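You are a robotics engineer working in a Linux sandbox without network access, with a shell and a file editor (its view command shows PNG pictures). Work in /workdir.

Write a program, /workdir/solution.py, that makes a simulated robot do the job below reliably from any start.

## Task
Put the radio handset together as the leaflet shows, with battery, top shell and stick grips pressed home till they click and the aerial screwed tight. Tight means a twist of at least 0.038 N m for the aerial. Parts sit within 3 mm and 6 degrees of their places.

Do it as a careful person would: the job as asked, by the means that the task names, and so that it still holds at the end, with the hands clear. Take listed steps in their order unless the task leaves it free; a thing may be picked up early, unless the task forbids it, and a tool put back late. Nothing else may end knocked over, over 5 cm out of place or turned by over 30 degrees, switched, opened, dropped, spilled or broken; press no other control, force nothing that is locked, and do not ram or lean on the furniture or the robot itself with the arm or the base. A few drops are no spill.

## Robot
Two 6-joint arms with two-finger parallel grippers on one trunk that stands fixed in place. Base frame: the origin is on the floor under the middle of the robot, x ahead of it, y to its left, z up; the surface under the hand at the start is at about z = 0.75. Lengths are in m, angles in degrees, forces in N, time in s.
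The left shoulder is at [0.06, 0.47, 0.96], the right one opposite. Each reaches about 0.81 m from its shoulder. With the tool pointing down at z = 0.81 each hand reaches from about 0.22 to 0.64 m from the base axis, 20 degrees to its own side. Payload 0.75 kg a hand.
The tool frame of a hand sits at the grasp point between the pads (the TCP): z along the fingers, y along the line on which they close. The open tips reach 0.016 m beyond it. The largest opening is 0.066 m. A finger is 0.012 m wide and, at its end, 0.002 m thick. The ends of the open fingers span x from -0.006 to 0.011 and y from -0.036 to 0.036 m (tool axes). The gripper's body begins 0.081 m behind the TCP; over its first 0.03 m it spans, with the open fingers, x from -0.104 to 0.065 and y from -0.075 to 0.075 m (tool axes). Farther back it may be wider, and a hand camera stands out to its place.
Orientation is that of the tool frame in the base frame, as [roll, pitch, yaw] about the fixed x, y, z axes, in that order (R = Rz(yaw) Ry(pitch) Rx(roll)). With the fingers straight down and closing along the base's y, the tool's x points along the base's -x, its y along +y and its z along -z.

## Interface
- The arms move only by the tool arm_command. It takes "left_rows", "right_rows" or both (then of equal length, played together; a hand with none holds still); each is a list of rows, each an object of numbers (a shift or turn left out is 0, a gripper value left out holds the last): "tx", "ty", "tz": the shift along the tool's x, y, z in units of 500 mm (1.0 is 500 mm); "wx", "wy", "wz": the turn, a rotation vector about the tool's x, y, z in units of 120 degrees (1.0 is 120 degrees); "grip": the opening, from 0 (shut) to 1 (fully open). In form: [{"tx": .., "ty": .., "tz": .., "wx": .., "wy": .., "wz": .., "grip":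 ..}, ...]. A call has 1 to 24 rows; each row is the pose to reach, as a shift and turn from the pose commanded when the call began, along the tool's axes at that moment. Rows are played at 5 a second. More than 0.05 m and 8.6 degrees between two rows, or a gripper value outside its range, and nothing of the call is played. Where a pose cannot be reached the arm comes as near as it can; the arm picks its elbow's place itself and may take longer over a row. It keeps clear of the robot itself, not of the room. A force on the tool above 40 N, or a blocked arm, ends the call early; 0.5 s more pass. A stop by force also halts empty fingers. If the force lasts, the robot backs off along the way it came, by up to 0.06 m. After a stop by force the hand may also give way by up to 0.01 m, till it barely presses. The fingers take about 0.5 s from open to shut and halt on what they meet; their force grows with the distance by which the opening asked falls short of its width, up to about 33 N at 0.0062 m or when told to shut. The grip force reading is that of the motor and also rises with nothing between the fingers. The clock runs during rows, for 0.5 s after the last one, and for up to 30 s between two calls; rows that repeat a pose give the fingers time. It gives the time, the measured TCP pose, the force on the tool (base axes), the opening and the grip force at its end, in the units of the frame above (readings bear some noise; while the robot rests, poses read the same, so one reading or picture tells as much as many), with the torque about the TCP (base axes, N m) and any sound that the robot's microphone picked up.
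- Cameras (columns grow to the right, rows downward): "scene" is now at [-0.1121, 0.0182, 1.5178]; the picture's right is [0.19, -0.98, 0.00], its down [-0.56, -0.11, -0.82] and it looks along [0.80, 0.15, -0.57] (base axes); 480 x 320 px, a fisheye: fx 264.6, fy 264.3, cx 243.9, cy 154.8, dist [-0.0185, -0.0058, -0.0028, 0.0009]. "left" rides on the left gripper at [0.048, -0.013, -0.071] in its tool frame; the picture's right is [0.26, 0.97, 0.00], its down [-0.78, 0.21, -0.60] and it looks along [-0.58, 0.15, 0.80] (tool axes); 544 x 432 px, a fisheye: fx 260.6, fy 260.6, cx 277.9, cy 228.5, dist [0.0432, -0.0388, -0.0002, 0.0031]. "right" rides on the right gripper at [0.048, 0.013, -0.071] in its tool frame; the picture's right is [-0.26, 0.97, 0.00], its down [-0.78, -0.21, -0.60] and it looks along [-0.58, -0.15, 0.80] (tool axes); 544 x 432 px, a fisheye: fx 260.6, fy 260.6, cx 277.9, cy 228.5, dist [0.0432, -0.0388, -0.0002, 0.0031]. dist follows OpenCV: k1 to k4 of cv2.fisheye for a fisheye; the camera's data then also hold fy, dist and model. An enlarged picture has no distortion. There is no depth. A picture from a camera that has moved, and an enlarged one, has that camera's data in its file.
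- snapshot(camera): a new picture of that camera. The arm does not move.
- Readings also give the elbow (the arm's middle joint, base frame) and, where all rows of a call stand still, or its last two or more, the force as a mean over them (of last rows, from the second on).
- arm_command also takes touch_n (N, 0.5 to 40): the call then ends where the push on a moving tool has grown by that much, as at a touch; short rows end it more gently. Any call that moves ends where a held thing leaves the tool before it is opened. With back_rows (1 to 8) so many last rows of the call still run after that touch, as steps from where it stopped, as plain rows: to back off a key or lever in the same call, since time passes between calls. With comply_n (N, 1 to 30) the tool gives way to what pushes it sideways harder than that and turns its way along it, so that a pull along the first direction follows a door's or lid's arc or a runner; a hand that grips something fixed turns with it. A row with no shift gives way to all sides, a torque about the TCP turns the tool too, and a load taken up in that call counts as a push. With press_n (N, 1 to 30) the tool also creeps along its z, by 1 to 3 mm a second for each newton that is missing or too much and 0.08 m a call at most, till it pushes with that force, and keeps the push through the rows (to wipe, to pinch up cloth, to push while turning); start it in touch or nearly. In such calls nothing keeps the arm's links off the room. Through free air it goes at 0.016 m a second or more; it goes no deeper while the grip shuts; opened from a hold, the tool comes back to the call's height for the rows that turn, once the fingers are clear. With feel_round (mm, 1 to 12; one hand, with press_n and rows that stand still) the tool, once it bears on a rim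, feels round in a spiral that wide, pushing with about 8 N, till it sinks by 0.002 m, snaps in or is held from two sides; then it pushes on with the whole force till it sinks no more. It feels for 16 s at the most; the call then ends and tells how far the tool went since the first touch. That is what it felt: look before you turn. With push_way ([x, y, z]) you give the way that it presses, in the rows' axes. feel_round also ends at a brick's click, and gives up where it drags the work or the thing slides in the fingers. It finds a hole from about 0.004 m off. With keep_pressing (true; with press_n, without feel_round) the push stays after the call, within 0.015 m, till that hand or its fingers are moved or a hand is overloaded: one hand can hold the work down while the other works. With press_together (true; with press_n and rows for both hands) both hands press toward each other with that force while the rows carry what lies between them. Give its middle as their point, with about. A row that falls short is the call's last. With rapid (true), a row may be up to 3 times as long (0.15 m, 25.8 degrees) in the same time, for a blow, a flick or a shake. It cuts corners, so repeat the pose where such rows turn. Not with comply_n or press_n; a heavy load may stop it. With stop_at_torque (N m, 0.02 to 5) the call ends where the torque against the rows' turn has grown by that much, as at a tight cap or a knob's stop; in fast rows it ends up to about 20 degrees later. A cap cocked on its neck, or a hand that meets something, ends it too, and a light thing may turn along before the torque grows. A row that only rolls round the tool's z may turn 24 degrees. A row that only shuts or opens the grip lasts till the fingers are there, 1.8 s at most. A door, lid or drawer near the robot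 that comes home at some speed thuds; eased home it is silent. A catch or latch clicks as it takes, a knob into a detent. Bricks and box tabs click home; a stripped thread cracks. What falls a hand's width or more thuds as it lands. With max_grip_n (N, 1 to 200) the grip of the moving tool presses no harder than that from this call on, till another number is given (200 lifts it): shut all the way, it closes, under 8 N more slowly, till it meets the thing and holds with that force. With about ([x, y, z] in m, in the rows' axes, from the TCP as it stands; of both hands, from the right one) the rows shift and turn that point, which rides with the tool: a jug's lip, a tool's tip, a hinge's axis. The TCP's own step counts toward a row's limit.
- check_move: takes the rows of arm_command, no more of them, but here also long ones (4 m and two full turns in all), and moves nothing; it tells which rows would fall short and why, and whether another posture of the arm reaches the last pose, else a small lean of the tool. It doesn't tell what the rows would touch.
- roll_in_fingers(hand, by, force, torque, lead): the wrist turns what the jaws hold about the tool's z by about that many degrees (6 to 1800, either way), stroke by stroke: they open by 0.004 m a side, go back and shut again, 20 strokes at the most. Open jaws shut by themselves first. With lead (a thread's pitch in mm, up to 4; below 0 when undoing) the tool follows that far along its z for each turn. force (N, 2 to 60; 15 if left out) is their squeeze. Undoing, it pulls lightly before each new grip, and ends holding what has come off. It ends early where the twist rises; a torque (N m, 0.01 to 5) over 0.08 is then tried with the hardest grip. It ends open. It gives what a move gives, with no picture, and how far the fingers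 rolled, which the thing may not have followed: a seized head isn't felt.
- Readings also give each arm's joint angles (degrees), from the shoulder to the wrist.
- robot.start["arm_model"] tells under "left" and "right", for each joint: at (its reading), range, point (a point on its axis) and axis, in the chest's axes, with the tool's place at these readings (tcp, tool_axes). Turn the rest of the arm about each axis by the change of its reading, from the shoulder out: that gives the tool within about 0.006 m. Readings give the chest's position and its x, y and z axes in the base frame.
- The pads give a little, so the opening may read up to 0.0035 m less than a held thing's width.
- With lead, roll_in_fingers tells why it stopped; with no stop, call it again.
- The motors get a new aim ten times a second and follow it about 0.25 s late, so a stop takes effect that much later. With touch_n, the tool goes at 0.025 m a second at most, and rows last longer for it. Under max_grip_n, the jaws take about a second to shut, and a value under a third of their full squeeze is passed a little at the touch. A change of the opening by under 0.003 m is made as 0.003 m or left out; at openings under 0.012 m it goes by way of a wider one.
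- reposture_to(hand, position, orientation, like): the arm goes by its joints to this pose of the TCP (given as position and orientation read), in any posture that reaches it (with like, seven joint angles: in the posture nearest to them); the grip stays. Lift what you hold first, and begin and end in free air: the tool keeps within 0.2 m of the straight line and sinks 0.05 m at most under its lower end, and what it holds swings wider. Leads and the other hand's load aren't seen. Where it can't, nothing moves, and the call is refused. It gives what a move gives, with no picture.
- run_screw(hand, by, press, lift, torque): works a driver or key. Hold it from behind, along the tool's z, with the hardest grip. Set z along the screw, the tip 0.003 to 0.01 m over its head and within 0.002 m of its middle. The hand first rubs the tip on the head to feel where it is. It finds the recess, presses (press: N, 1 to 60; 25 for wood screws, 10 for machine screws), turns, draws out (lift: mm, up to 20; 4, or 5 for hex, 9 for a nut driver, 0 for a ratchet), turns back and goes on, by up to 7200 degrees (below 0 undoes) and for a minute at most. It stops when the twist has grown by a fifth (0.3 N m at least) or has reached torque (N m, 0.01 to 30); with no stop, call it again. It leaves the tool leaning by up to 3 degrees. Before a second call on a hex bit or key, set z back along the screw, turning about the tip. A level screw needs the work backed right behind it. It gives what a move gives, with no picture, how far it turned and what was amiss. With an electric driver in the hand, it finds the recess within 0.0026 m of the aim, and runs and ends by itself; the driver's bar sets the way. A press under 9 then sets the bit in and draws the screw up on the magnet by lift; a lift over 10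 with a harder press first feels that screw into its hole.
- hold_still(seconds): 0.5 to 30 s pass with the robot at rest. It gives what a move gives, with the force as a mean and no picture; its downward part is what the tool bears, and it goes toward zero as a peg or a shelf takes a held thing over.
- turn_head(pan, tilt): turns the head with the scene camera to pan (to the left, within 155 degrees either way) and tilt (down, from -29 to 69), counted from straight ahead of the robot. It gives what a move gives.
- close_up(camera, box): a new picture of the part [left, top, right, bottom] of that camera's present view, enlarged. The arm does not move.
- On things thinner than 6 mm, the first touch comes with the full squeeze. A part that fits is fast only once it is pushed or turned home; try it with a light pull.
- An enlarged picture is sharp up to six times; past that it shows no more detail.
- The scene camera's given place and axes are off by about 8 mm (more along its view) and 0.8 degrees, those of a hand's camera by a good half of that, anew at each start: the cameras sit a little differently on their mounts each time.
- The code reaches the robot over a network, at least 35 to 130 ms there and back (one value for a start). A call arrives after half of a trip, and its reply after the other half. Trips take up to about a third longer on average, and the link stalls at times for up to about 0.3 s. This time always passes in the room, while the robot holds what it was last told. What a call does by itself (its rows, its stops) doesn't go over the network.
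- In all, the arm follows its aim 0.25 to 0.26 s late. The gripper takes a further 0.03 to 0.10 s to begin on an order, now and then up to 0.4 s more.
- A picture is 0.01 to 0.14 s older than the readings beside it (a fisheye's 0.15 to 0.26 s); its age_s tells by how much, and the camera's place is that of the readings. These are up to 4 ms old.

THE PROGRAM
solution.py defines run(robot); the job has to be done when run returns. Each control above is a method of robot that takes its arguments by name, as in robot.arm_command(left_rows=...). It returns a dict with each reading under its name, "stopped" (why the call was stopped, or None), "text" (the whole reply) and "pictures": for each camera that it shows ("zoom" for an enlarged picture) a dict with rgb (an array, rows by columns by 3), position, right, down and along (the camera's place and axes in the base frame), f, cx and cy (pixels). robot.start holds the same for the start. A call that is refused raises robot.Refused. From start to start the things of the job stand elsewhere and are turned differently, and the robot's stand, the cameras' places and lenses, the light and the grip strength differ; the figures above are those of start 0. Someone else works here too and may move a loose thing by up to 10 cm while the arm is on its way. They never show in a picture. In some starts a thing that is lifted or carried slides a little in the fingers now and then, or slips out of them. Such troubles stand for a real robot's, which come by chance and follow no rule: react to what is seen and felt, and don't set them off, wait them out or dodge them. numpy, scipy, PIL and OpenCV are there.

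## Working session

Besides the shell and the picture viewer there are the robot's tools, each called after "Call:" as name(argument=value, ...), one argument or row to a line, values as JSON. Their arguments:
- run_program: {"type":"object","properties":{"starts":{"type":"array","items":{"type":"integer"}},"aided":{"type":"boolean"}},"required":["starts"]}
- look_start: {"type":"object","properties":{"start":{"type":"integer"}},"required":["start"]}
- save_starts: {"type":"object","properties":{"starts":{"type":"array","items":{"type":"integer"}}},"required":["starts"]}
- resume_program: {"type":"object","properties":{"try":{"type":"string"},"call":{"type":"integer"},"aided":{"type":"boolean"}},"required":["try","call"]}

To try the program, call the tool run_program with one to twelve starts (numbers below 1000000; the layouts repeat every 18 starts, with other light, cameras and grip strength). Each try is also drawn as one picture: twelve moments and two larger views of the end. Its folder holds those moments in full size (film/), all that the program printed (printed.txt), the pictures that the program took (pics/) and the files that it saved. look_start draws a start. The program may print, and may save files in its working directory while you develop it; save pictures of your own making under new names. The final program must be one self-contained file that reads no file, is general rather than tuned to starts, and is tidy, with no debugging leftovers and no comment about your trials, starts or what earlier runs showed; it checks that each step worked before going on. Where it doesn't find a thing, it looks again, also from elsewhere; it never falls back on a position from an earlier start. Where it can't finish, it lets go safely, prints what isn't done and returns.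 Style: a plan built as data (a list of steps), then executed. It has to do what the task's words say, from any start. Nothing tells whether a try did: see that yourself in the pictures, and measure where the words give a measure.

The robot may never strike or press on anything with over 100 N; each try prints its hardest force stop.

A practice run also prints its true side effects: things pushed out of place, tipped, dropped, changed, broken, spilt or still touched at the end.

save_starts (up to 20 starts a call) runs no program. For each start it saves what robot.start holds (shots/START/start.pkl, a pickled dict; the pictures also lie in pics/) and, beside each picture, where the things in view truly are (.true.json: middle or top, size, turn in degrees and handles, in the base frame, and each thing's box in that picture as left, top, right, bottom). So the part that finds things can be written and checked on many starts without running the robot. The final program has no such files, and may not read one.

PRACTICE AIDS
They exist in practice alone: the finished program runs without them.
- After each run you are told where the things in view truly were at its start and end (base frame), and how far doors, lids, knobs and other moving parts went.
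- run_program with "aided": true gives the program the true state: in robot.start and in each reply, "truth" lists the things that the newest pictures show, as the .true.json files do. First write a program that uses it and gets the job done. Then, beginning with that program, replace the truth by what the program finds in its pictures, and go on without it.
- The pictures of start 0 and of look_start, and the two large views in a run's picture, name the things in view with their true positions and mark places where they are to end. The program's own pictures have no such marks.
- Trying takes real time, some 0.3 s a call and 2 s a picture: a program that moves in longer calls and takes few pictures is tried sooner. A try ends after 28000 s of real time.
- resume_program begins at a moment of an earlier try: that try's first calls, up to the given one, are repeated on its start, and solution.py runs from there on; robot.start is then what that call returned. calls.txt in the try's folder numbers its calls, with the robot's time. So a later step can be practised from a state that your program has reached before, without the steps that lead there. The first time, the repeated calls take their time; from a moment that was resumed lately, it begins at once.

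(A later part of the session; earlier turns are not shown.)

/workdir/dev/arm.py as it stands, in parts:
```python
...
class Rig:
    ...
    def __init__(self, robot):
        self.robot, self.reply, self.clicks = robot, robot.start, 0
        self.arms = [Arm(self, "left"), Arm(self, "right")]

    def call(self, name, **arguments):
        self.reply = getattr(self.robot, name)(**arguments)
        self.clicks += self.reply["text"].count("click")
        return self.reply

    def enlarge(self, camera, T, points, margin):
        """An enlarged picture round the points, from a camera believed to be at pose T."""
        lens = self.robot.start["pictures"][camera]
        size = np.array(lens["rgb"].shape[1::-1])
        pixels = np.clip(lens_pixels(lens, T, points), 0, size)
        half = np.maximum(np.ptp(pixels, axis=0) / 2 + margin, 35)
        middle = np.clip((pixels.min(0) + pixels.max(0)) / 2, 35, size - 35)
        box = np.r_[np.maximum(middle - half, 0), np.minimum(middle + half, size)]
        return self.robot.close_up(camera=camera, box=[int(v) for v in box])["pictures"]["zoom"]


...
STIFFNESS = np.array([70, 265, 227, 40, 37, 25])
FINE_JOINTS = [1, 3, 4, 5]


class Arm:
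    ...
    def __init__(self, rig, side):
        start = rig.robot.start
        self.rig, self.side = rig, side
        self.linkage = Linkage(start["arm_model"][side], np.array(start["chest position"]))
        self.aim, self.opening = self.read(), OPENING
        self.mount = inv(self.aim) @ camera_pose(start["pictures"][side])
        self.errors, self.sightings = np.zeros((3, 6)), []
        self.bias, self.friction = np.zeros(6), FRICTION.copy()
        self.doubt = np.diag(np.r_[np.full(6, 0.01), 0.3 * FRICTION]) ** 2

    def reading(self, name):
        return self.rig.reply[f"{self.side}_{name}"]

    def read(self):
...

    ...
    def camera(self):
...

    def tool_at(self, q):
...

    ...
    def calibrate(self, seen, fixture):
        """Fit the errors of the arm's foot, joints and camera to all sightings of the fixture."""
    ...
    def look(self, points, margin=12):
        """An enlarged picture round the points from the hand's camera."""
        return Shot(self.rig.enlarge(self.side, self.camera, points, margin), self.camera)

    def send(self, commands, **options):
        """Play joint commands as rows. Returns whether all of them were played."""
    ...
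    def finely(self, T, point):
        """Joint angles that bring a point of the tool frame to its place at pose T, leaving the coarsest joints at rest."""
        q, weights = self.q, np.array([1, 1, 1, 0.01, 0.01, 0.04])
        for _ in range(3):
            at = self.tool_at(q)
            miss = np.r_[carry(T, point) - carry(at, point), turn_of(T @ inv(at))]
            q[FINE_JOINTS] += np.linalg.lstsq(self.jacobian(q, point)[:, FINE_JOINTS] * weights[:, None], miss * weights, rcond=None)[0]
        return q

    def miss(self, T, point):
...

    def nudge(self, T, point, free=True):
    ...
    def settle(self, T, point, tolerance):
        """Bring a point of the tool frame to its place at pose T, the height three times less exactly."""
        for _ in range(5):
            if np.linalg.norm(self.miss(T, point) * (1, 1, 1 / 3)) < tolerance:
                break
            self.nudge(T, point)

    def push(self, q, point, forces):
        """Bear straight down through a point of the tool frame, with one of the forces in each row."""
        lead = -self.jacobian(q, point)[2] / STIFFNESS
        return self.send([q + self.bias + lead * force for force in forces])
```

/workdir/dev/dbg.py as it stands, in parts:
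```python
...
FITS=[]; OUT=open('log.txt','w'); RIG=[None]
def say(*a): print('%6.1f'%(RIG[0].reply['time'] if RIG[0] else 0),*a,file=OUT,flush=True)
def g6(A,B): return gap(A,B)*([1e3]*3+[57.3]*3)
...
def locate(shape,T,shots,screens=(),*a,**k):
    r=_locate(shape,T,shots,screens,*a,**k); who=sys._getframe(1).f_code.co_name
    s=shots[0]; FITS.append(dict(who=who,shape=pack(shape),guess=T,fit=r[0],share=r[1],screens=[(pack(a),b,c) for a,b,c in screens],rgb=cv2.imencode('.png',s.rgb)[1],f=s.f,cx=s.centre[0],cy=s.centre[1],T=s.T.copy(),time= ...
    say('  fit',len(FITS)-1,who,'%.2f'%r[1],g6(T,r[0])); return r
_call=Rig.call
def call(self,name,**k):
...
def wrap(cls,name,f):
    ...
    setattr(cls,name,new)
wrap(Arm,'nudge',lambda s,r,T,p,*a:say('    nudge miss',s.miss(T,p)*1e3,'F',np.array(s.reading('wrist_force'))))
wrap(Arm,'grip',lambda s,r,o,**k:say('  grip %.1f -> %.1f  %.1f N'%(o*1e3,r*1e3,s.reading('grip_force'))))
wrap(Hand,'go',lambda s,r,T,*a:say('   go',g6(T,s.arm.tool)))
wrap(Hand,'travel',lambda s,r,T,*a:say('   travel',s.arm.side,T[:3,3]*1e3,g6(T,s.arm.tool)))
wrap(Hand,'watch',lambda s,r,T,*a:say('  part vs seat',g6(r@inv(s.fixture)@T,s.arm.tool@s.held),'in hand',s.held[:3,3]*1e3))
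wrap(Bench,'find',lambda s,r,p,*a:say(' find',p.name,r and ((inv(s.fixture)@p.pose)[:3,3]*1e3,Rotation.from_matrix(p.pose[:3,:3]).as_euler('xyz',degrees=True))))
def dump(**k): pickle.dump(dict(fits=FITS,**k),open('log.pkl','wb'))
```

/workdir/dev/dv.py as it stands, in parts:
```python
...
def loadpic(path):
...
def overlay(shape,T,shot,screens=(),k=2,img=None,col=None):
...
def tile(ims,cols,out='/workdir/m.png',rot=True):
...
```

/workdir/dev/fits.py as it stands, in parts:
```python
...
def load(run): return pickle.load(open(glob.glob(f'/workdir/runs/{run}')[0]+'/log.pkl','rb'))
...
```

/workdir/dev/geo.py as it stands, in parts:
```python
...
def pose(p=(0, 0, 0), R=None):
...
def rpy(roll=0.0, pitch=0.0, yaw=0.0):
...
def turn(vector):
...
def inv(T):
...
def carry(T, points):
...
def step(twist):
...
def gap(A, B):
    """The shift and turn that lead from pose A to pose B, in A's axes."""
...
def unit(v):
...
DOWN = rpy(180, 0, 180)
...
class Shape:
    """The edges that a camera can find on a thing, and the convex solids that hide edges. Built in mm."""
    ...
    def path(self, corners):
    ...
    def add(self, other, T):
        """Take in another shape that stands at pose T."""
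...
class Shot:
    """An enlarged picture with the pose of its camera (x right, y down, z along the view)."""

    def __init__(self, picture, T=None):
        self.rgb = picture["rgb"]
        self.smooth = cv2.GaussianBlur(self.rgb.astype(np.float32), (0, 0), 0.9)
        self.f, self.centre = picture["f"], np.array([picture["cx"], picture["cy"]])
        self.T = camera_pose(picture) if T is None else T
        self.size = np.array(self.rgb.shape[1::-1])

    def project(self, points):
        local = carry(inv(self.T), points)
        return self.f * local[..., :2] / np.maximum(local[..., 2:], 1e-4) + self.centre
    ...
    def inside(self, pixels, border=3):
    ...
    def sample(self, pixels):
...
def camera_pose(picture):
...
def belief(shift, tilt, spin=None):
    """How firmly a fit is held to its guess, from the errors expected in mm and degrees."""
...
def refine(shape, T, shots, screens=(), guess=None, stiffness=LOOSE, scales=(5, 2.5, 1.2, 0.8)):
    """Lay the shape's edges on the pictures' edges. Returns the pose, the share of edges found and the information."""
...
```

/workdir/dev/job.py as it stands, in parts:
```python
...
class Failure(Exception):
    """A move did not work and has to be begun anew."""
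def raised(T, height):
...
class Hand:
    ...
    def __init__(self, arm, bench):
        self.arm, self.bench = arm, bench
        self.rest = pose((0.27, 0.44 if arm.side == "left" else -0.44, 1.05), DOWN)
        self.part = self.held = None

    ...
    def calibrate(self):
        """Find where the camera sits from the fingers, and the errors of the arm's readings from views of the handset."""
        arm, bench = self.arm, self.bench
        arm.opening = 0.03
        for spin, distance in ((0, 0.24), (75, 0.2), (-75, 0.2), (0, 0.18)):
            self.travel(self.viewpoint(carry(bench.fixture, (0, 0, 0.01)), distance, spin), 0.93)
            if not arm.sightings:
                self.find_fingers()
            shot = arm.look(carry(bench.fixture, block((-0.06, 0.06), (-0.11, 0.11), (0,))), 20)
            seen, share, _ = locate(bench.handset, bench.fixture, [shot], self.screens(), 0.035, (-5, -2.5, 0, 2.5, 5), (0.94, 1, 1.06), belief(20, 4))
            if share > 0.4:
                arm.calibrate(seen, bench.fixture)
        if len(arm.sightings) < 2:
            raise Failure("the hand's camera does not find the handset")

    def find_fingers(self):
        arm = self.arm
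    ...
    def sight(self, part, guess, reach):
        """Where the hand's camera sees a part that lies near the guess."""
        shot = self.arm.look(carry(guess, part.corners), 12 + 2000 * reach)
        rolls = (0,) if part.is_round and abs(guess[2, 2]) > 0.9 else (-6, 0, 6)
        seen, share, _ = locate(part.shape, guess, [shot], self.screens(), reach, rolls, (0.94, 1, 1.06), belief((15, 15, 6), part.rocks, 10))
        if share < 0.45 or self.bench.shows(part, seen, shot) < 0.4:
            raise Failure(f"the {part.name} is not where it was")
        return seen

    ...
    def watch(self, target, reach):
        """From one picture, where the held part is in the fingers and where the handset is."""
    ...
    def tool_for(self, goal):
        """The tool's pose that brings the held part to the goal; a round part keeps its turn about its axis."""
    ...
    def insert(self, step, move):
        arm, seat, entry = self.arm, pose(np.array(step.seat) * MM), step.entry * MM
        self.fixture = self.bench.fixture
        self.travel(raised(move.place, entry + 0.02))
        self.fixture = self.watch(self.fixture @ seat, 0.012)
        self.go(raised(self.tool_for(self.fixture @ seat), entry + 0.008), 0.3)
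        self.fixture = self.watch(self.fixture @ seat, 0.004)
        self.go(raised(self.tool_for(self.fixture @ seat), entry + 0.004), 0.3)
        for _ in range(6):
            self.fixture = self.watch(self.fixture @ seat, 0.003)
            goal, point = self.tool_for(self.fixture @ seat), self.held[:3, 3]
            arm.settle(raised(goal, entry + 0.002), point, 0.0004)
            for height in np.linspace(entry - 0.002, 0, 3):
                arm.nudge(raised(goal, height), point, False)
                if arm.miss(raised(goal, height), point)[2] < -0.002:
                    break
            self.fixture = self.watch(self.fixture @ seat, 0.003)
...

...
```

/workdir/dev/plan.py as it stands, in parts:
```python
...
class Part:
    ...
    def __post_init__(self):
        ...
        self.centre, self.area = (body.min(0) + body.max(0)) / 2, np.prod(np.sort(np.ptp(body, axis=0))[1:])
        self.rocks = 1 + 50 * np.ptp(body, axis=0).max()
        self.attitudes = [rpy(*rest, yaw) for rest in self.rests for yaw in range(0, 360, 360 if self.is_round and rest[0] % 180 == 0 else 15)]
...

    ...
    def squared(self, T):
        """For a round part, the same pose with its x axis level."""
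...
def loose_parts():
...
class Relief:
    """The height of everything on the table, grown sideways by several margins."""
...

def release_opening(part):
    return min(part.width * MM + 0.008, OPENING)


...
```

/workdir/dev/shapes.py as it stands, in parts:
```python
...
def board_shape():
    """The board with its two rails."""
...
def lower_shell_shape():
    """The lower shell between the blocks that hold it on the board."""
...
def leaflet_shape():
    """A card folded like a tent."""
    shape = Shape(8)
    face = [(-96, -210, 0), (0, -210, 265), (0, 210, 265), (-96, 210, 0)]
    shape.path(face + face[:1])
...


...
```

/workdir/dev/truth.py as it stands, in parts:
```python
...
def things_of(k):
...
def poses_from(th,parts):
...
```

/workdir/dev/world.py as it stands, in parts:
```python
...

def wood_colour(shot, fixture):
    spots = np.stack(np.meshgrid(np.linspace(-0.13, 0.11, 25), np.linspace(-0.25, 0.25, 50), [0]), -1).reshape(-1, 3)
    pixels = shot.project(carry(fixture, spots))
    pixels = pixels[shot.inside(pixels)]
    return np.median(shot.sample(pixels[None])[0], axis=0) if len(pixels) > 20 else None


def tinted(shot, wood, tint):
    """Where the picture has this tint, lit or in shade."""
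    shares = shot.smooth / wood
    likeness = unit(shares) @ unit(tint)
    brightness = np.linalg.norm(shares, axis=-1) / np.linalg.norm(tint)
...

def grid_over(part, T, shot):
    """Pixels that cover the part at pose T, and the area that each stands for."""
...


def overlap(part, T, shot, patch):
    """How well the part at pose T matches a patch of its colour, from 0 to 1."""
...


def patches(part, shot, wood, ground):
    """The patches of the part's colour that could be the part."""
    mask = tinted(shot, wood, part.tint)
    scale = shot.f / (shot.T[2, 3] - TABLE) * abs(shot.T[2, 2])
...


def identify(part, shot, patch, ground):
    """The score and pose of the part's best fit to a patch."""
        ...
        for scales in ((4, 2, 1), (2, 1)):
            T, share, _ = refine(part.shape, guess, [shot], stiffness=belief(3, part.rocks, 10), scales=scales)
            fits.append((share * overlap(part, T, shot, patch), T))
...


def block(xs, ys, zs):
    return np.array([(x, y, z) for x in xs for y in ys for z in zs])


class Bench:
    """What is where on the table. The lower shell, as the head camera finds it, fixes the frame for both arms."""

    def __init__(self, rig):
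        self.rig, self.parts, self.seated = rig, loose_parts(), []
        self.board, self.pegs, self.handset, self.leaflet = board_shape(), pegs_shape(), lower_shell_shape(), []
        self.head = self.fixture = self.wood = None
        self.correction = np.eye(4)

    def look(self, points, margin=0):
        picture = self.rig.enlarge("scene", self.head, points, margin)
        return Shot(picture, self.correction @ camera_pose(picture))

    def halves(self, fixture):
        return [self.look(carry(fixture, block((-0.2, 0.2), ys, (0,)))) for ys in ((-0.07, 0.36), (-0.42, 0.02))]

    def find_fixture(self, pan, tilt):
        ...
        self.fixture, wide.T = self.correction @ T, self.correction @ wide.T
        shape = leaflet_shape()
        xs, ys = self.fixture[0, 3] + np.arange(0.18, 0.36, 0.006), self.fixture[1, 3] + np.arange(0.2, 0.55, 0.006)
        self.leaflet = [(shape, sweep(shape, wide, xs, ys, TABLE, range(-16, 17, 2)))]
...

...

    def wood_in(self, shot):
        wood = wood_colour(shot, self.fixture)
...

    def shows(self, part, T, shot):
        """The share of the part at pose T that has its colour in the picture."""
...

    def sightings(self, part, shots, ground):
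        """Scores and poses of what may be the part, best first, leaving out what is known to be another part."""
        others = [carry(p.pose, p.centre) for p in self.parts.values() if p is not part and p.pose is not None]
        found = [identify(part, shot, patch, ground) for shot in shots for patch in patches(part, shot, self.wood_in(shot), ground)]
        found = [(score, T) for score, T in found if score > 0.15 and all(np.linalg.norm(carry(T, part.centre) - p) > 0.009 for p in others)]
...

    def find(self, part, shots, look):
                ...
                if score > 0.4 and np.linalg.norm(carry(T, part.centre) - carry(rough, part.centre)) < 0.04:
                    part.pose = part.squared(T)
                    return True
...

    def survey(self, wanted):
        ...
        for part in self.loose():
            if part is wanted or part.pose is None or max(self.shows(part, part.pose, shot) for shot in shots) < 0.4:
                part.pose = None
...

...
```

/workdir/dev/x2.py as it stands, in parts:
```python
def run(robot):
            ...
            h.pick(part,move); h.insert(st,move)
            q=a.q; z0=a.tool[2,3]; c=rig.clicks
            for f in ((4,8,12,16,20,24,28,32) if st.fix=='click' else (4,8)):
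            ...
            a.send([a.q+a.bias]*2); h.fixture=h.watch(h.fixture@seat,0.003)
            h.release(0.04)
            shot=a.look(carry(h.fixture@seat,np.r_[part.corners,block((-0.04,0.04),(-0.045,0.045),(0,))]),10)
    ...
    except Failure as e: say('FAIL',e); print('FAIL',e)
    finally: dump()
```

```bash
cd /workdir/dev && python3 - <<'E'
a=open('arm.py').read()
a=a.replace('''        self.robot, self.reply, self.clicks = robot, robot.start, 0''','''        self.robot, self.readings, self.clicks = robot, dict(robot.start), 0''')
a=a.replace('''        self.reply = getattr(self.robot, name)(**arguments)
        self.clicks += self.reply["text"].count("click")
        return self.reply''','''        reply = getattr(self.robot, name)(**arguments)
        self.readings.update(reply)
        self.clicks += reply["text"].count("click")
        return reply''').replace('self.rig.reply[','self.rig.readings[').replace('self.robot.close_up(camera=camera,','self.call("close_up", camera=camera,')
open('arm.py','w').write(a)
d=open('dbg.py').read().replace('.reply[','.readings['); open('dbg.py','w').write(d)
x=open('x2.py').read().replace("    finally: dump()","    except Exception:\n        import traceback; say(traceback.format_exc()[-900:]); print('CRASH')\n    finally: dump()"); open('x2.py','w').write(x)
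E
python3 build.py geo.py shapes.py arm.py plan.py world.py job.py dbg.py x2.py
```

```text
(no output)
```

Call:
run_program(
  starts=[0],
)

```text
start 0: the program ran to its end; ended at 145 s after 90 calls; force stops 0; side effects: handset battery is still touched; picture: runs/018_start0/film.png
truly, at the start (base frame, m): circuit board middle [0.4, 0.27, 0.786], turned -90.0 degrees; lamp button middle [0.435, 0.037, 0.773], turned -41.0 degrees; block battery middle [0.47, 0.216, 0.773], turned 151.0 degrees; top shell middle [0.279, 0.073, 0.771], turned -97.0 degrees; stick grip middle [0.365, -0.207, 0.759], turned -38.0 degrees; stick grip middle [0.25, -0.073, 0.773], turned 30.0 degrees; aerial middle [0.325, -0.122, 0.822], turned -90.0 degrees; lower shell middle [0.365, 0.1, 0.781], turned -90.0 degrees; handset job board middle [0.355, 0.1, 0.761], turned -90.0 degrees; plush flower middle [0.592, -0.099, 0.768]; artificial plant middle [0.583, 0.034, 0.781], turned -129.0 degrees; striped plush pig middle [0.684, -0.101, 0.776]; drive stick middle [0.712, -0.154, 0.787], turned to -0.0 degrees (shut 0.0, open 25.0); radio handset leaflet middle [0.638, 0.502, 0.883], turned -89.0 degrees
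truly, at the end (base frame, m): circuit board middle [0.4, 0.27, 0.786], turned -90.0 degrees; lamp button middle [0.435, 0.037, 0.773], turned -41.0 degrees; block battery middle [0.365, 0.148, 0.78], turned -91.0 degrees; top shell middle [0.279, 0.073, 0.771], turned -97.0 degrees; stick grip middle [0.365, -0.207, 0.759], turned -38.0 degrees; stick grip middle [0.25, -0.073, 0.773], turned 30.0 degrees; aerial middle [0.325, -0.122, 0.822], turned -90.0 degrees; lower shell middle [0.365, 0.1, 0.781], turned -90.0 degrees; handset job board middle [0.355, 0.1, 0.761], turned -90.0 degrees; artificial plant middle [0.583, 0.034, 0.781], turned -129.0 degrees; plush flower middle [0.592, -0.099, 0.768]; plush puppy middle [0.74, 0.031, 0.768]; striped plush pig middle [0.684, -0.101, 0.776]; radio handset leaflet middle [0.638, 0.502, 0.883], turned -89.0 degrees
truly, parts that move: drive stick turns from 0 (shut) to 25 (open) degrees: -0 at the start, -0 to -0 on the way, -0 at the end
FAIL the battery does not go into its place
```

```bash
cd /workdir/runs && cat 018_start0/log.txt | cut -c1-220 | head -120
```

```text
   8.7   fit 0 find_fixture 0.84 [-4.2  0.7  7.9  0.1 -0.   0.5]
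   8.7   fit 1 find_fixture 0.67 [-0.  -0.4 -1.1 -0.7 -0.2 -0.3]
   8.7 fixture [359.3 105.1 764. ] leaflet [325.5 408.8 -14.    0.    0.   -0.2]
   8.7 ===== battery
   8.7  find top shell False
   8.7  find circuit board (array([ 35.7, 170.4,   6.9]), array([ 0.2, -0.8,  0.2]))
   8.7  find first stick grip (array([-114.8, -173.6,   -0. ]), array([-0.4, -0.9,  0. ]))
   8.7  find second stick grip (array([  -0. , -307.8,  -14. ]), array([ 0.2, -0.1,  0. ]))
   8.7  find lamp button (array([ 70.3, -63.3,   0. ]), array([-0.3, -0.6,  0. ]))
   8.7  find aerial (array([ -39.8, -222.6,    0. ]), array([ 0.1, -0.2,  0. ]))
   8.7  find battery (array([105.3, 116.1,   0.2]), array([  -0. ,    1.4, -118.5]))
   8.7 move left True 0.11196819950362633 lean 1.3988779419129043 9.88314448090898e-06
  30.1    travel left [340.6 117.1 932. ] [-0.9  1.9  6.3 -1.1  0.8 -0. ]
  30.1   fit 2 find_fingers 0.93 [-3.8  2.2 -2.9 -0.2 -0.1  0. ]
  30.1   fit 3 calibrate 0.68 [-3.5 -7.1  0.1 -1.   2.8  0.5]
  36.0    travel left [354.8 101.8 896.7] [ 0.8  1.2  0.1 -0.4 -0.1  0.2]
  36.0   fit 4 calibrate 0.65 [ 1.1 -0.7 -0.3 -0.8 -0.4  0. ]
  44.5    travel left [361.6 110.3 896.7] [ 1.8  0.9 -0.2 -0.2  0.   0.1]
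  44.5   fit 5 calibrate 0.67 [ 0.3 -1.3  0.2 -0.5  0.3 -0.1]
  50.6    travel left [359.7 105.1 877.6] [ 0.5 -0.5  1.1 -0.2  0.2  0.2]
  50.6   fit 6 calibrate 0.67 [-0.2  0.2  0.1  0.6  0.2  0. ]
  50.6 errors [ -4.2   1.7  -1.4   0.2  -6.1   1.1  -8.5   3.7  -0.4  48.8  -8.5 -13.6  -0.    0.    0.   -1.8   0.3   0.2]
  56.0    travel left [465.5 220.2 827. ] [-0.1 -0.4 -1.3  0.4 -0.  -0.2]
  56.0   fit 7 sight 0.87 [-1.1 -0.8 -0.1  0.5  0.4 -0.3]
  58.1    go [-1.7  0.2 -1.2  0.3 -0.  -0.4]
  58.1   fit 8 sight 0.75 [ 0.1 -0.1  0.4 -3.3 -0.5  0.2]
  60.5    go [-0.3 -1.3  0.6  0.3  0.2  0. ]
  62.1     nudge miss [-1.3  1.1 -0.3] F [ 1.2 -0.2  0.4]
  63.7     nudge miss [ 0.4 -0.3  1.2] F [-4.4  3.   0.8]
  64.8   grip 0.0 -> 25.4  32.8 N
  67.2    go [ 0.2 -0.6  6.1  0.2  0.4  0.1]
  74.3    travel left [359.1 155.5 814.1] [-0.7 -0.2 -0.2  0.2 -0.2  0. ]
  74.3   fit 9 watch 0.76 [ 0.7 -0.4  0.7 -1.1  0.2  0.6]
  74.3   fit 10 watch 0.69 [-0.3  1.6  0.5 -0.3 -0.2  0. ]
  74.3   part vs seat [ 0.7 -1.2 25.7 -0.1  0.2  0.5] in hand [ 2.2  0.  21.5]
  76.9    go [ 0.1  0.8  0.   0.  -0.1  0.1]
  76.9   fit 11 watch 0.73 [ 0.2 -0.1  0.1 -1.2 -0.2 -0.6]
  76.9   fit 12 watch 0.69 [-0.3 -0.3 -0.1 -0.1  0.1  0. ]
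  76.9   part vs seat [-0.2 -0.  12.8 -1.  -0.3 -0.7] in hand [ 2.4 -0.2 21.4]
  79.3    go [-0.5 -0.1 -1.4  0.1 -0.1 -0.1]
  79.3   fit 13 watch 0.73 [ 0.  -0.   0.  -0.1  0.1 -0. ]
  79.3   fit 14 watch 0.68 [ 0.5 -0.   0.  -0.1 -0.1 -0. ]
  79.3   part vs seat [-0.4  0.4 10.   0.2  0.1  0.1] in hand [ 2.4 -0.2 21.4]
  81.5     nudge miss [-0.2  0.4 -0. ] F [-2.3  3.2 -1.7]
  83.0     nudge miss [-0.8  1.1 -0.1] F [-0.9  0.6 -1.3]
  84.7     nudge miss [-0.4  0.7  0.8] F [ 3.7 -3.1 -2.6]
  86.3     nudge miss [0.  0.4 0.1] F [ 1.1 -1.5 -2.3]
  87.7     nudge miss [ 0.7 -0.5  0.1] F [-3.9  4.5 -1.2]
  89.2     nudge miss [-0.6  0.5 -1.2] F [-1.1  1.4  1.3]
  90.8     nudge miss [-0.5  0.6 -2.2] F [-1.2  2.1  0.9]
  90.8   fit 15 watch 0.72 [ 0.   0.5  0.9  5.8 -0.2 -0.2]
  90.8   fit 16 watch 0.66 [-0.1 -0.2  0.2  0.2 -0.  -0.3]
  90.8   part vs seat [0.5 0.1 4.  5.8 0.1 0.1] in hand [ 1.9 -0.3 20.4]
  93.2     nudge miss [-0.6  0.4  1.2] F [ 1.6 -0.7 -2.7]
  93.2   fit 17 watch 0.71 [ 0.  -0.  -1.2 -0.7 -1.8 -0.2]
  93.2   fit 18 watch 0.64 [-0.2  0.1 -0.2  0.   0.1  0. ]
  93.2   part vs seat [ 0.7  0.2  5.9  5.  -1.8 -0.1] in hand [ 1.8 -0.3 21.7]
  95.6     nudge miss [-0.7  1.1 -0.4] F [-3.   1.8 -1.5]
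  97.2     nudge miss [-0.9  0.6  0.3] F [ 3.2 -1.9 -1.2]
  98.8     nudge miss [-0.   0.8 -0.1] F [ 3.9 -3.4 -0.8]
 100.2     nudge miss [ 0.5 -0.9  0.6] F [-4.1  4.  -1.7]
 101.8     nudge miss [ 0.4 -0.1  0.2] F [-2.   2.3 -1.3]
 103.3     nudge miss [-0.4  0.3 -1.7] F [-6.   6.4  0.7]
 105.1     nudge miss [-0.5 -0.1 -2. ] F [-4.3  5.   1.2]
 106.7     nudge miss [-0.9  0.  -2.9] F [-5.9  5.6  3.2]
 106.7   fit 19 watch 0.74 [-0.  -0.6  0.7 -1.1  1.7  0.5]
 106.7   fit 20 watch 0.64 [ 0.4 -0.3  0.3  0.1  0.1  0. ]
 106.7   part vs seat [ 0.4 -0.3  3.3  4.2  0.9  0.9] in hand [ 2.4 -0.2 21. ]
 109.2     nudge miss [ 0.7 -0.2 -0.1] F [-2.9  1.3 -1.4]
 109.2   fit 21 watch 0.68 [ 0.1  0.6 -0.8  0.8 -1.8 -0.5]
 109.2   fit 22 watch 0.66 [-0.  -0.3  0.2 -0.2 -0.3  0.1]
 109.2   part vs seat [-0.8  0.7  7.2  5.3 -0.1 -0.1] in hand [ 1.8 -0.3 21.7]
 111.5     nudge miss [-0.   0.  -0.7] F [-0.5  1.  -1.6]
 113.5     nudge miss [-1.4  0.7 -4.3] F [-4.   2.9  0.4]
 113.5   fit 23 watch 0.72 [-0.1 -0.8  0.9 -1.2  1.8  0.6]
 113.5   fit 24 watch 0.64 [ 0.1  0.2 -0.3  0.2  0.3  0. ]
 113.5   part vs seat [ 1.1 -1.8  7.8  3.5  1.   0.8] in hand [ 2.7 -0.2 20.8]
 115.7     nudge miss [0.3 0.  0.5] F [ 1.3 -1.1 -2. ]
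 115.7   fit 25 watch 0.73 [ 0.   0.3 -0.5 -3.5  0.2 -0.1]
 115.7   fit 26 watch 0.65 [-0.   0.1  0.  -0.  -0.  -0. ]
 115.7   part vs seat [-0.5 -1.   7.4  0.1  1.6  0.7] in hand [ 2.4 -0.2 21.4]
 117.8     nudge miss [-0.4  0.5 -0.4] F [-2.1  1.6 -1. ]
 119.2     nudge miss [ 0.2 -0.5 -0.6] F [-1.6  2.7 -1.3]
 120.8     nudge miss [0.1 0.5 0. ] F [ 1.6 -0.7 -1.6]
 122.1     nudge miss [0.1 0.5 0. ] F [ 0.5  0.3 -1.5]
 123.5     nudge miss [-0.   0.7  0. ] F [-0.8  0.2 -0.1]
 125.3     nudge miss [-0.1 -0.1 -1.1] F [-3.4  2.6 -0.9]
 126.9     nudge miss [-0.2  0.1 -2.1] F [-5.1  6.2  1.5]
 126.9   fit 27 watch 0.74 [ 0.   0.5  0.3  5.3 -0.7 -0.1]
 126.9   fit 28 watch 0.63 [-0.2  0.1 -0.2  0.1  0.3  0.1]
 126.9   part vs seat [0.5 0.3 3.8 5.7 0.7 0. ] in hand [ 1.9 -0.2 21. ]
 129.3     nudge miss [-0.3  0.1  1.8] F [-1.9  0.8 -3.4]
 129.3   fit 29 watch 0.71 [-0.  -1.2  0.7 -2.5  0.5  0.3]
 129.3   fit 30 watch 0.67 [-0.2  0.3  0.1 -0.2 -0.4  0.1]
 129.3   part vs seat [ 0.8 -1.3  6.7  3.6  1.7  0.2] in hand [ 3.1 -0.2 20.5]
 131.5     nudge miss [-0.   0.2 -0.1] F [-5.2  3.7 -1. ]
 133.3     nudge miss [-0.9  1.1 -1.8] F [-4.6  3.7  3. ]
 134.9     nudge miss [-1.   1.1 -3.3] F [-4.   3.7  3.5]
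 134.9   fit 31 watch 0.77 [ 0.   0.4 -0.3  0.7 -0.   0.1]
 134.9   fit 32 watch 0.60 [ 0.3 -0.3 -0.1  0.2  0.3 -0.2]
 134.9   part vs seat [ 0.5 -0.4  4.2  4.7  1.9  0.2] in hand [ 2.7 -0.2 20.7]
 137.0     nudge miss [-1.2  1.3  2. ] F [ 3.9 -3.6 -2. ]
 137.0   fit 33 watch 0.74 [-0.1 -0.1 -0.  -0.2  0.   0. ]
 137.0   fit 34 watch 0.60 [-0.1  0.1 -0.2  0.1  0.1  0.1]
 137.0   part vs seat [ 0.9 -0.8  5.2  4.4  1.8  0.1] in hand [ 2.8 -0.2 20.8]
 139.3     nudge miss [-0.2  0.1  0.8] F [-4.3  5.  -0.9]
 140.9     nudge miss [-1.1  1.1 -1.8] F [ 0.2 -2.5  0.9]
 142.5     nudge miss [-0.9  0.9 -3.2] F [-2.   3.4  1.9]
 142.5   fit 35 watch 0.75 [ 0.   0.2 -0.1  0.4 -0.2  0.1]
 142.5   fit 36 watch 0.60 [ 0.4 -0.3  0.  -0.   0.   0.1]
 142.5   part vs seat [ 0.6 -0.5  4.3  5.   1.8 -0. ] in hand [ 2.6 -0.2 20.9]
 144.7     nudge miss [-0.1  0.   2. ] F [ 1.6 -1.8 -2.5]
 144.7 FAIL the battery does not go into its place
```

```bash
cd /workdir/dev && python3 fits.py 018_start0 2 8 9+10 13r 15r 35+36
```

```text
(no output)
```

View /workdir/m.png

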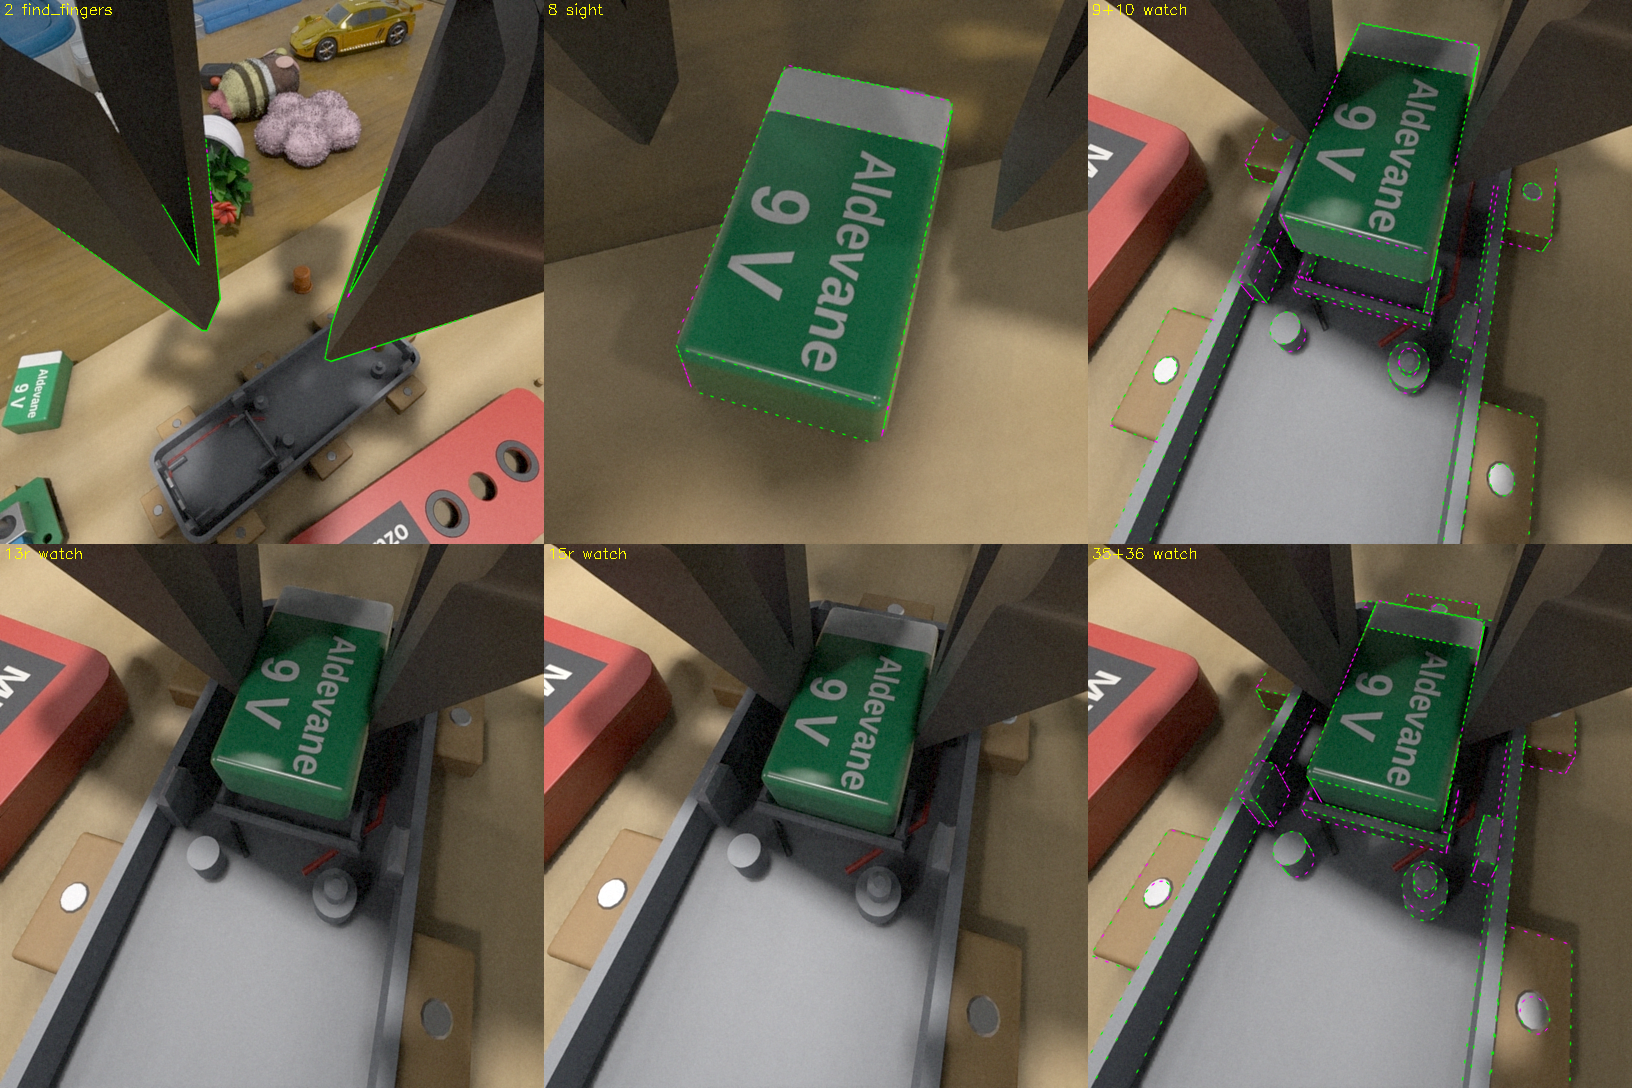

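```bash
cd /workdir/dev && ls ../runs/018_start0/pics | head -30 | tr '\n' ' '; cat > t20.py <<'E'
from truth import *
import glob
fs=sorted(glob.glob('/workdir/runs/018_start0/pics/*zoom.png'))[:6]
sh=[Shot(loadpic(f[:-4])) for f in fs]
parts=loose_parts(); F,leaf=poses_from(things_of(0),parts)
B=Shape().add(board_shape(),np.eye(4)).add(lower_shell_shape(),np.eye(4))
T=locate(B,F,sh[1:3],reach=0.02,stiffness=belief(12,1,3))[0]
for s in sh: s.T=F@inv(T)@s.T
ground=Relief([(board_shape(),F)],F); p=parts['top shell']; ims=[overlay(leaflet_shape(),leaf,sh[0],k=1)]
for s in sh[3:6]:
    w=wood_colour(s,F); im=s.rgb.copy(); m=tinted(s,w,p.tint); im[m]=(255,0,255); ims.append(im)
    print(w,s.sample(s.project(carry(p.pose,[[[0.015,-0.055,0.0136]]])))/w,[identify(p,s,m,ground)[0] for m in patches(p,s,w,ground)])
tile(ims[:3],3,rot=False)
E
python3 t20.py
```

```text
000_left.json 000_left.png 000_right.json 000_right.png 000_scene.json 000_scene.png 005_scene.json 005_scene.png 006_zoom.json 006_zoom.png 007_zoom.json 007_zoom.png 008_zoom.json 008_zoom.png 009_zoom.json 009_zoom.png 010_zoom.json 010_zoom.png 011_zoom.json 011_zoom.png 012_zoom.json 012_zoom.png 013_zoom.json 013_zoom.png 015_zoom.json 015_zoom.png 016_zoom.json 016_zoom.png 017_zoom.json 017_zoom.png [232.0258 197.1371 138.4861] [[[1.0975 0.475  0.5933]]] [np.float64(0.10702335922582758), np.float64(0.733293320501568)]
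[232.1266 196.1822 135.7391] [[[1.0978 0.4731 0.6059]]] [np.float64(0.3156554641259297)]
[222.5292 160.8726 128.7277] [[[1.1455 0.5701 0.6397]]] [np.float64(0.13393230664678127)]
```

View /workdir/m.png

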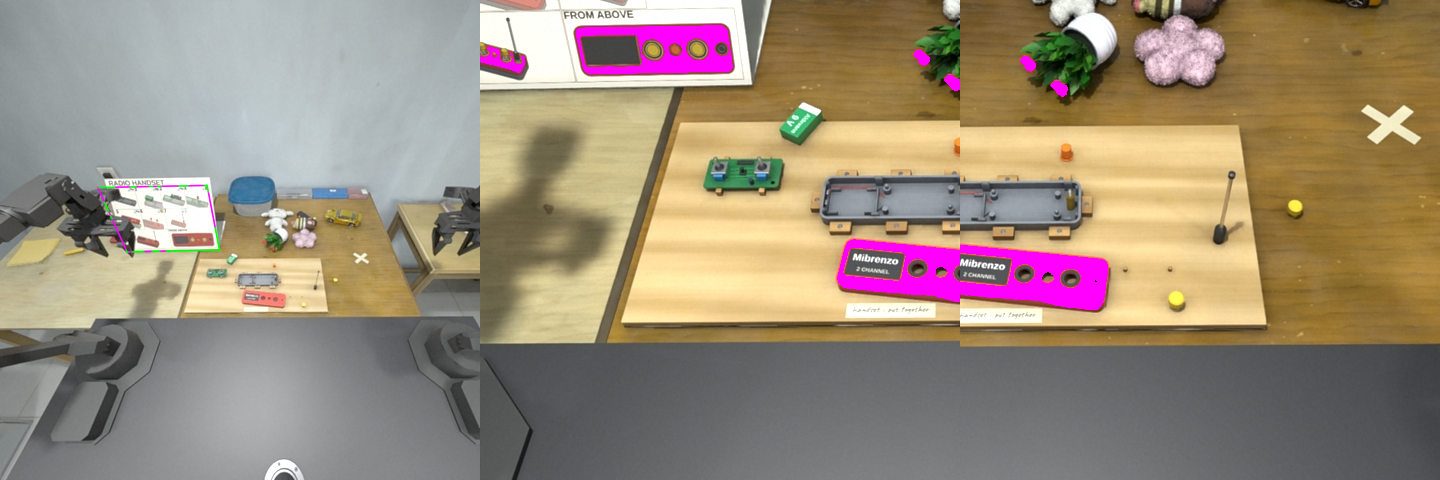

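```bash
cd /workdir/dev && cat > t21.py <<'E'
from truth import *
R=pickle.load(open('scene.pkl','rb'))
for k in (101,103,104,106):
    parts=loose_parts(); F,leaf=poses_from(things_of(k),parts); s=R[k][0]
    if leaf is None: continue
    best=[]
    for xt in range(0,100,4):
      for xb in (-100,-96,-92,-88):
        sh=Shape(8); face=[(xb,-210,0),(xt,-210,265),(xt,210,265),(xb,210,0)]; sh.path(face+face[:1])
        best.append((refine(sh,leaf,[s],stiffness=belief(0.5,0.1,0.5),scales=(1.5,1))[1].round(2),xt,xb))
    print(k,sorted(best)[::-1][:4])
E
python3 t21.py
```

```text
101 [(np.float64(0.94), 56, -92), (np.float64(0.92), 60, -88), (np.float64(0.91), 56, -88), (np.float64(0.89), 52, -92)]
104 [(np.float64(0.99), 56, -92), (np.float64(0.92), 60, -88), (np.float64(0.92), 52, -92), (np.float64(0.9), 56, -88)]
```

```bash
cd /workdir/dev && python3 - <<'E'
s=open('shapes.py').read()
s=s.replace('''    """A card folded like a tent."""''','''    """A card that leans back on its stand."""''').replace('[(-96, -210, 0), (0, -210, 265), (0, 210, 265), (-96, 210, 0)]','[(-92, -210, 0), (56, -210, 265), (56, 210, 265), (-92, 210, 0)]')
open('shapes.py','w').write(s)
w=open('world.py').read()
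w=w.replace('''def wood_colour(shot, fixture):
    spots = np.stack(np.meshgrid(np.linspace(-0.13, 0.11, 25), np.linspace(-0.25, 0.25, 50), [0]), -1).reshape(-1, 3)
    pixels = shot.project(carry(fixture, spots))
    pixels = pixels[shot.inside(pixels)]
    return np.median(shot.sample(pixels[None])[0], axis=0) if len(pixels) > 20 else None


def tinted(shot, wood, tint):
    """Where the picture has this tint, lit or in shade."""
    shares = shot.smooth / wood
''','''def block(xs, ys, zs):
    return np.array([(x, y, z) for x in xs for y in ys for z in zs])


def wood_colour(shots, fixture):
    """The colour that the board has in these pictures of one camera."""
    spots = carry(fixture, block(np.linspace(-0.13, 0.11, 25), np.linspace(-0.25, 0.25, 50), (0,)))
    colours = np.concatenate([shot.sample(shot.project(spots)[None])[0][shot.inside(shot.project(spots))] for shot in shots])
    return np.median(colours[colours[:, 1] >= np.median(colours[:, 1]) * 0.75], axis=0)


def tinted(shot, tint):
    """Where the picture has this tint, lit or in shade."""
    shares = shot.smooth / shot.wood
''')
w=w.replace('''def block(xs, ys, zs):
    return np.array([(x, y, z) for x in xs for y in ys for z in zs])


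class Bench''','class Bench')
w=w.replace('def patches(part, shot, wood, ground)','def patches(part, shot, ground)').replace('tinted(shot, wood, part.tint)','tinted(shot, part.tint)')
w=w.replace('return Shot(picture, self.correction @ camera_pose(picture))','return Shot(picture, self.correction @ camera_pose(picture), self.wood)')
w=w.replace('((-0.07, 0.36), (-0.42, 0.02))','((-0.08, 0.36), (-0.42, 0.06))')
a=w.index('    def wood_in'); b=w.index('    def sightings')
w=w[:a]+w[b:]
w=w.replace('patches(part, shot, self.wood_in(shot), ground)','patches(part, shot, ground)').replace('self.shows(','shows(')
w=w.replace('''def overlap(''','''def shows(part, T, shot):
    """The share of the part at pose T that has its colour in the picture."""
    pixels, _ = grid_over(part, T, shot)
    return tinted(shot, part.tint)[pixels[:, 1], pixels[:, 0]].mean() if len(pixels) > 10 else 0.0


def overlap(''')
w=w.replace('''        shape = leaflet_shape()
''','''        self.wood, shape = wood_colour([wide], self.fixture), leaflet_shape()
''')
w=w.replace('''                    part.pose = part.squared(T)''','''                    part.pose = part.squared(levelled(part, T))''')
w=w.replace('''def grid_over(''','''def levelled(part, T):
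    """The pose without a small tilt, which a part that lies flat cannot have."""
    up = T[2, :3]
    rest = max((rpy(*rest)[2] for rest in part.rests), key=lambda axis: axis @ up)
    lying = rest if abs(rest[2]) > 0.5 or not part.is_round else np.r_[unit(up[:2]) * np.linalg.norm(rest[:2]), rest[2]]
    if lying @ up < math.cos(math.radians(3.5 if part.overhangs else 10)):
        return T
    return T @ pose(part.centre, turn(np.cross(lying, up))) @ pose(-part.centre)


def grid_over(''')
w=w.replace('belief(3, part.rocks, 10)','belief(3, 6 if part.overhangs else 2, 10)')
open('world.py','w').write(w)
p=open('plan.py').read().replace('self.rocks = 1 + 50 * np.ptp(body, axis=0).max()','self.overhangs = np.ptp(body, axis=0).max() > 0.06'); open('plan.py','w').write(p)
g=open('geo.py').read()
g=g.replace('''(x right, y down, z along the view)."""

    def __init__(self, picture, T=None):
        self.rgb = picture["rgb"]''','''(x right, y down, z along the view) and the colour it gives the board."""

    def __init__(self, picture, T=None, wood=None):
        self.rgb, self.wood = picture["rgb"], wood''')
open('geo.py','w').write(g)
a=open('arm.py').read()
a=a.replace('self.errors, self.sightings = np.zeros((3, 6)), []','self.errors, self.sightings, self.wood = np.zeros((3, 6)), [], None').replace('points, margin), self.camera)','points, margin), self.camera, self.wood)')
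a=a.replace('FINE_JOINTS = [1, 3, 4, 5]\n','')
a=a.replace('''        q, weights = self.q, np.array([1, 1, 1, 0.01, 0.01, 0.04])
''','''        lifts = abs(self.miss(T, point)[2]) > 0.001
        q, joints, weights = self.q, [1] * int(lifts) + [3, 4, 5], np.array([1, 1, lifts, 0.01, 0.01, 0.04])
''').replace('FINE_JOINTS','joints')
open('arm.py','w').write(a)
j=open('job.py').read()
j=j.replace('pose((0.27, 0.44 if arm.side == "left" else -0.44, 1.05), DOWN)','pose((0.23, 0.49 if arm.side == "left" else -0.49, 1.05), DOWN)')
j=j.replace('''        arm.opening = 0.03
''','''        arm.opening, shots = 0.03, []
''').replace('''                arm.calibrate(seen, bench.fixture)
''','''                arm.calibrate(seen, bench.fixture)
                shot.T = bench.fixture @ inv(seen) @ shot.T
                shots.append(shot)
''').replace('''does not find the handset")
''','''does not find the handset")
        arm.wood = wood_colour(shots, bench.fixture)
''').replace('self.bench.shows(','shows(').replace('belief((15, 15, 6), part.rocks, 10)','belief((15, 15, 6), 3 if part.overhangs else 0.2, 10)')
a=j.index('        for _ in range(6):\n            self.fixture'); b=j.index('    def release')
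j=j[:a]+'''        for _ in range(5):
            self.fixture = self.watch(self.fixture @ seat, 0.003)
            goal, point = self.tool_for(self.fixture @ seat), self.held[:3, 3]
            arm.settle(raised(goal, entry + 0.002), point, 0.0005)
            for height in np.linspace(entry - 0.002, 0, 3):
                arm.nudge(raised(goal, height), point, False)
                if arm.miss(raised(goal, height), point)[2] < -0.0015:
                    break
            self.fixture = self.watch(self.fixture @ seat, 0.003)
            off = gap(self.fixture @ seat, arm.tool @ self.held)
            if off[2] < entry - 0.0015 or np.linalg.norm(off[:2]) < 0.0012:
                q, clicks = arm.q, arm.rig.clicks
                for force in ((8, 12, 16, 20, 24, 28, 32) if step.fix == "click" else (5,)):
                    if not arm.push(q, point, [force] * 3) or arm.rig.clicks > clicks:
                        break
                arm.send([arm.q + arm.bias] * 2)
                self.fixture = self.watch(self.fixture @ seat, 0.003)
                if arm.rig.clicks > clicks or gap(self.fixture @ seat, arm.tool @ self.held)[2] < 0.0015:
                    return
            arm.nudge(raised(goal, entry + 0.003), point, False)
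        raise Failure(f"the {self.part.name} does not go into its place")

'''+j[b:]
open('job.py','w').write(j)
x=open('x2.py').read()
a=x.index('            q=a.q; z0'); b=x.index('            h.release')
x=x[:a]+x[b:]; open('x2.py','w').write(x)
d=open('dbg.py').read()
d=d.replace("wrap(Arm,'nudge',lambda s,r,T,p,*a:say('    nudge miss',s.miss(T,p)*1e3,'F',np.array(s.reading('wrist_force'))))","wrap(Arm,'nudge',lambda s,r,T,p,*a:say('    n' if not a else '    d',s.miss(T,p)*1e3))\nwrap(Arm,'push',lambda s,r,q,p,f:say('    push',f[-1],r,(carry(s.tool,p)-carry(s.tool_at(q),p))*1e3,'F',np.array(s.reading('wrist_force'))))")
d=d.replace("    say('  fit',len(FITS)-1,who,'%.2f'%r[1],g6(T,r[0])); return r","    if who!='watch': say('  fit',len(FITS)-1,who,'%.2f'%r[1],g6(T,r[0]))\n    return r")
d=d.replace("say('  part vs seat',","say('  fit',len(FITS)-2,'%.2f %.2f'%(FITS[-2]['share'],FITS[-1]['share']),'part vs seat',")
d=d.replace("wrap(Hand,'go',","0 and wrap(Hand,'go',").replace("wrap(Hand,'travel',","0 and wrap(Hand,'travel',")
open('dbg.py','w').write(d)
E
python3 build.py geo.py shapes.py arm.py plan.py world.py job.py dbg.py x2.py; python3 -m pyflakes ../solution.py 2>&1 | head -5
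```

```text
python3.13: No module named pyflakes
```

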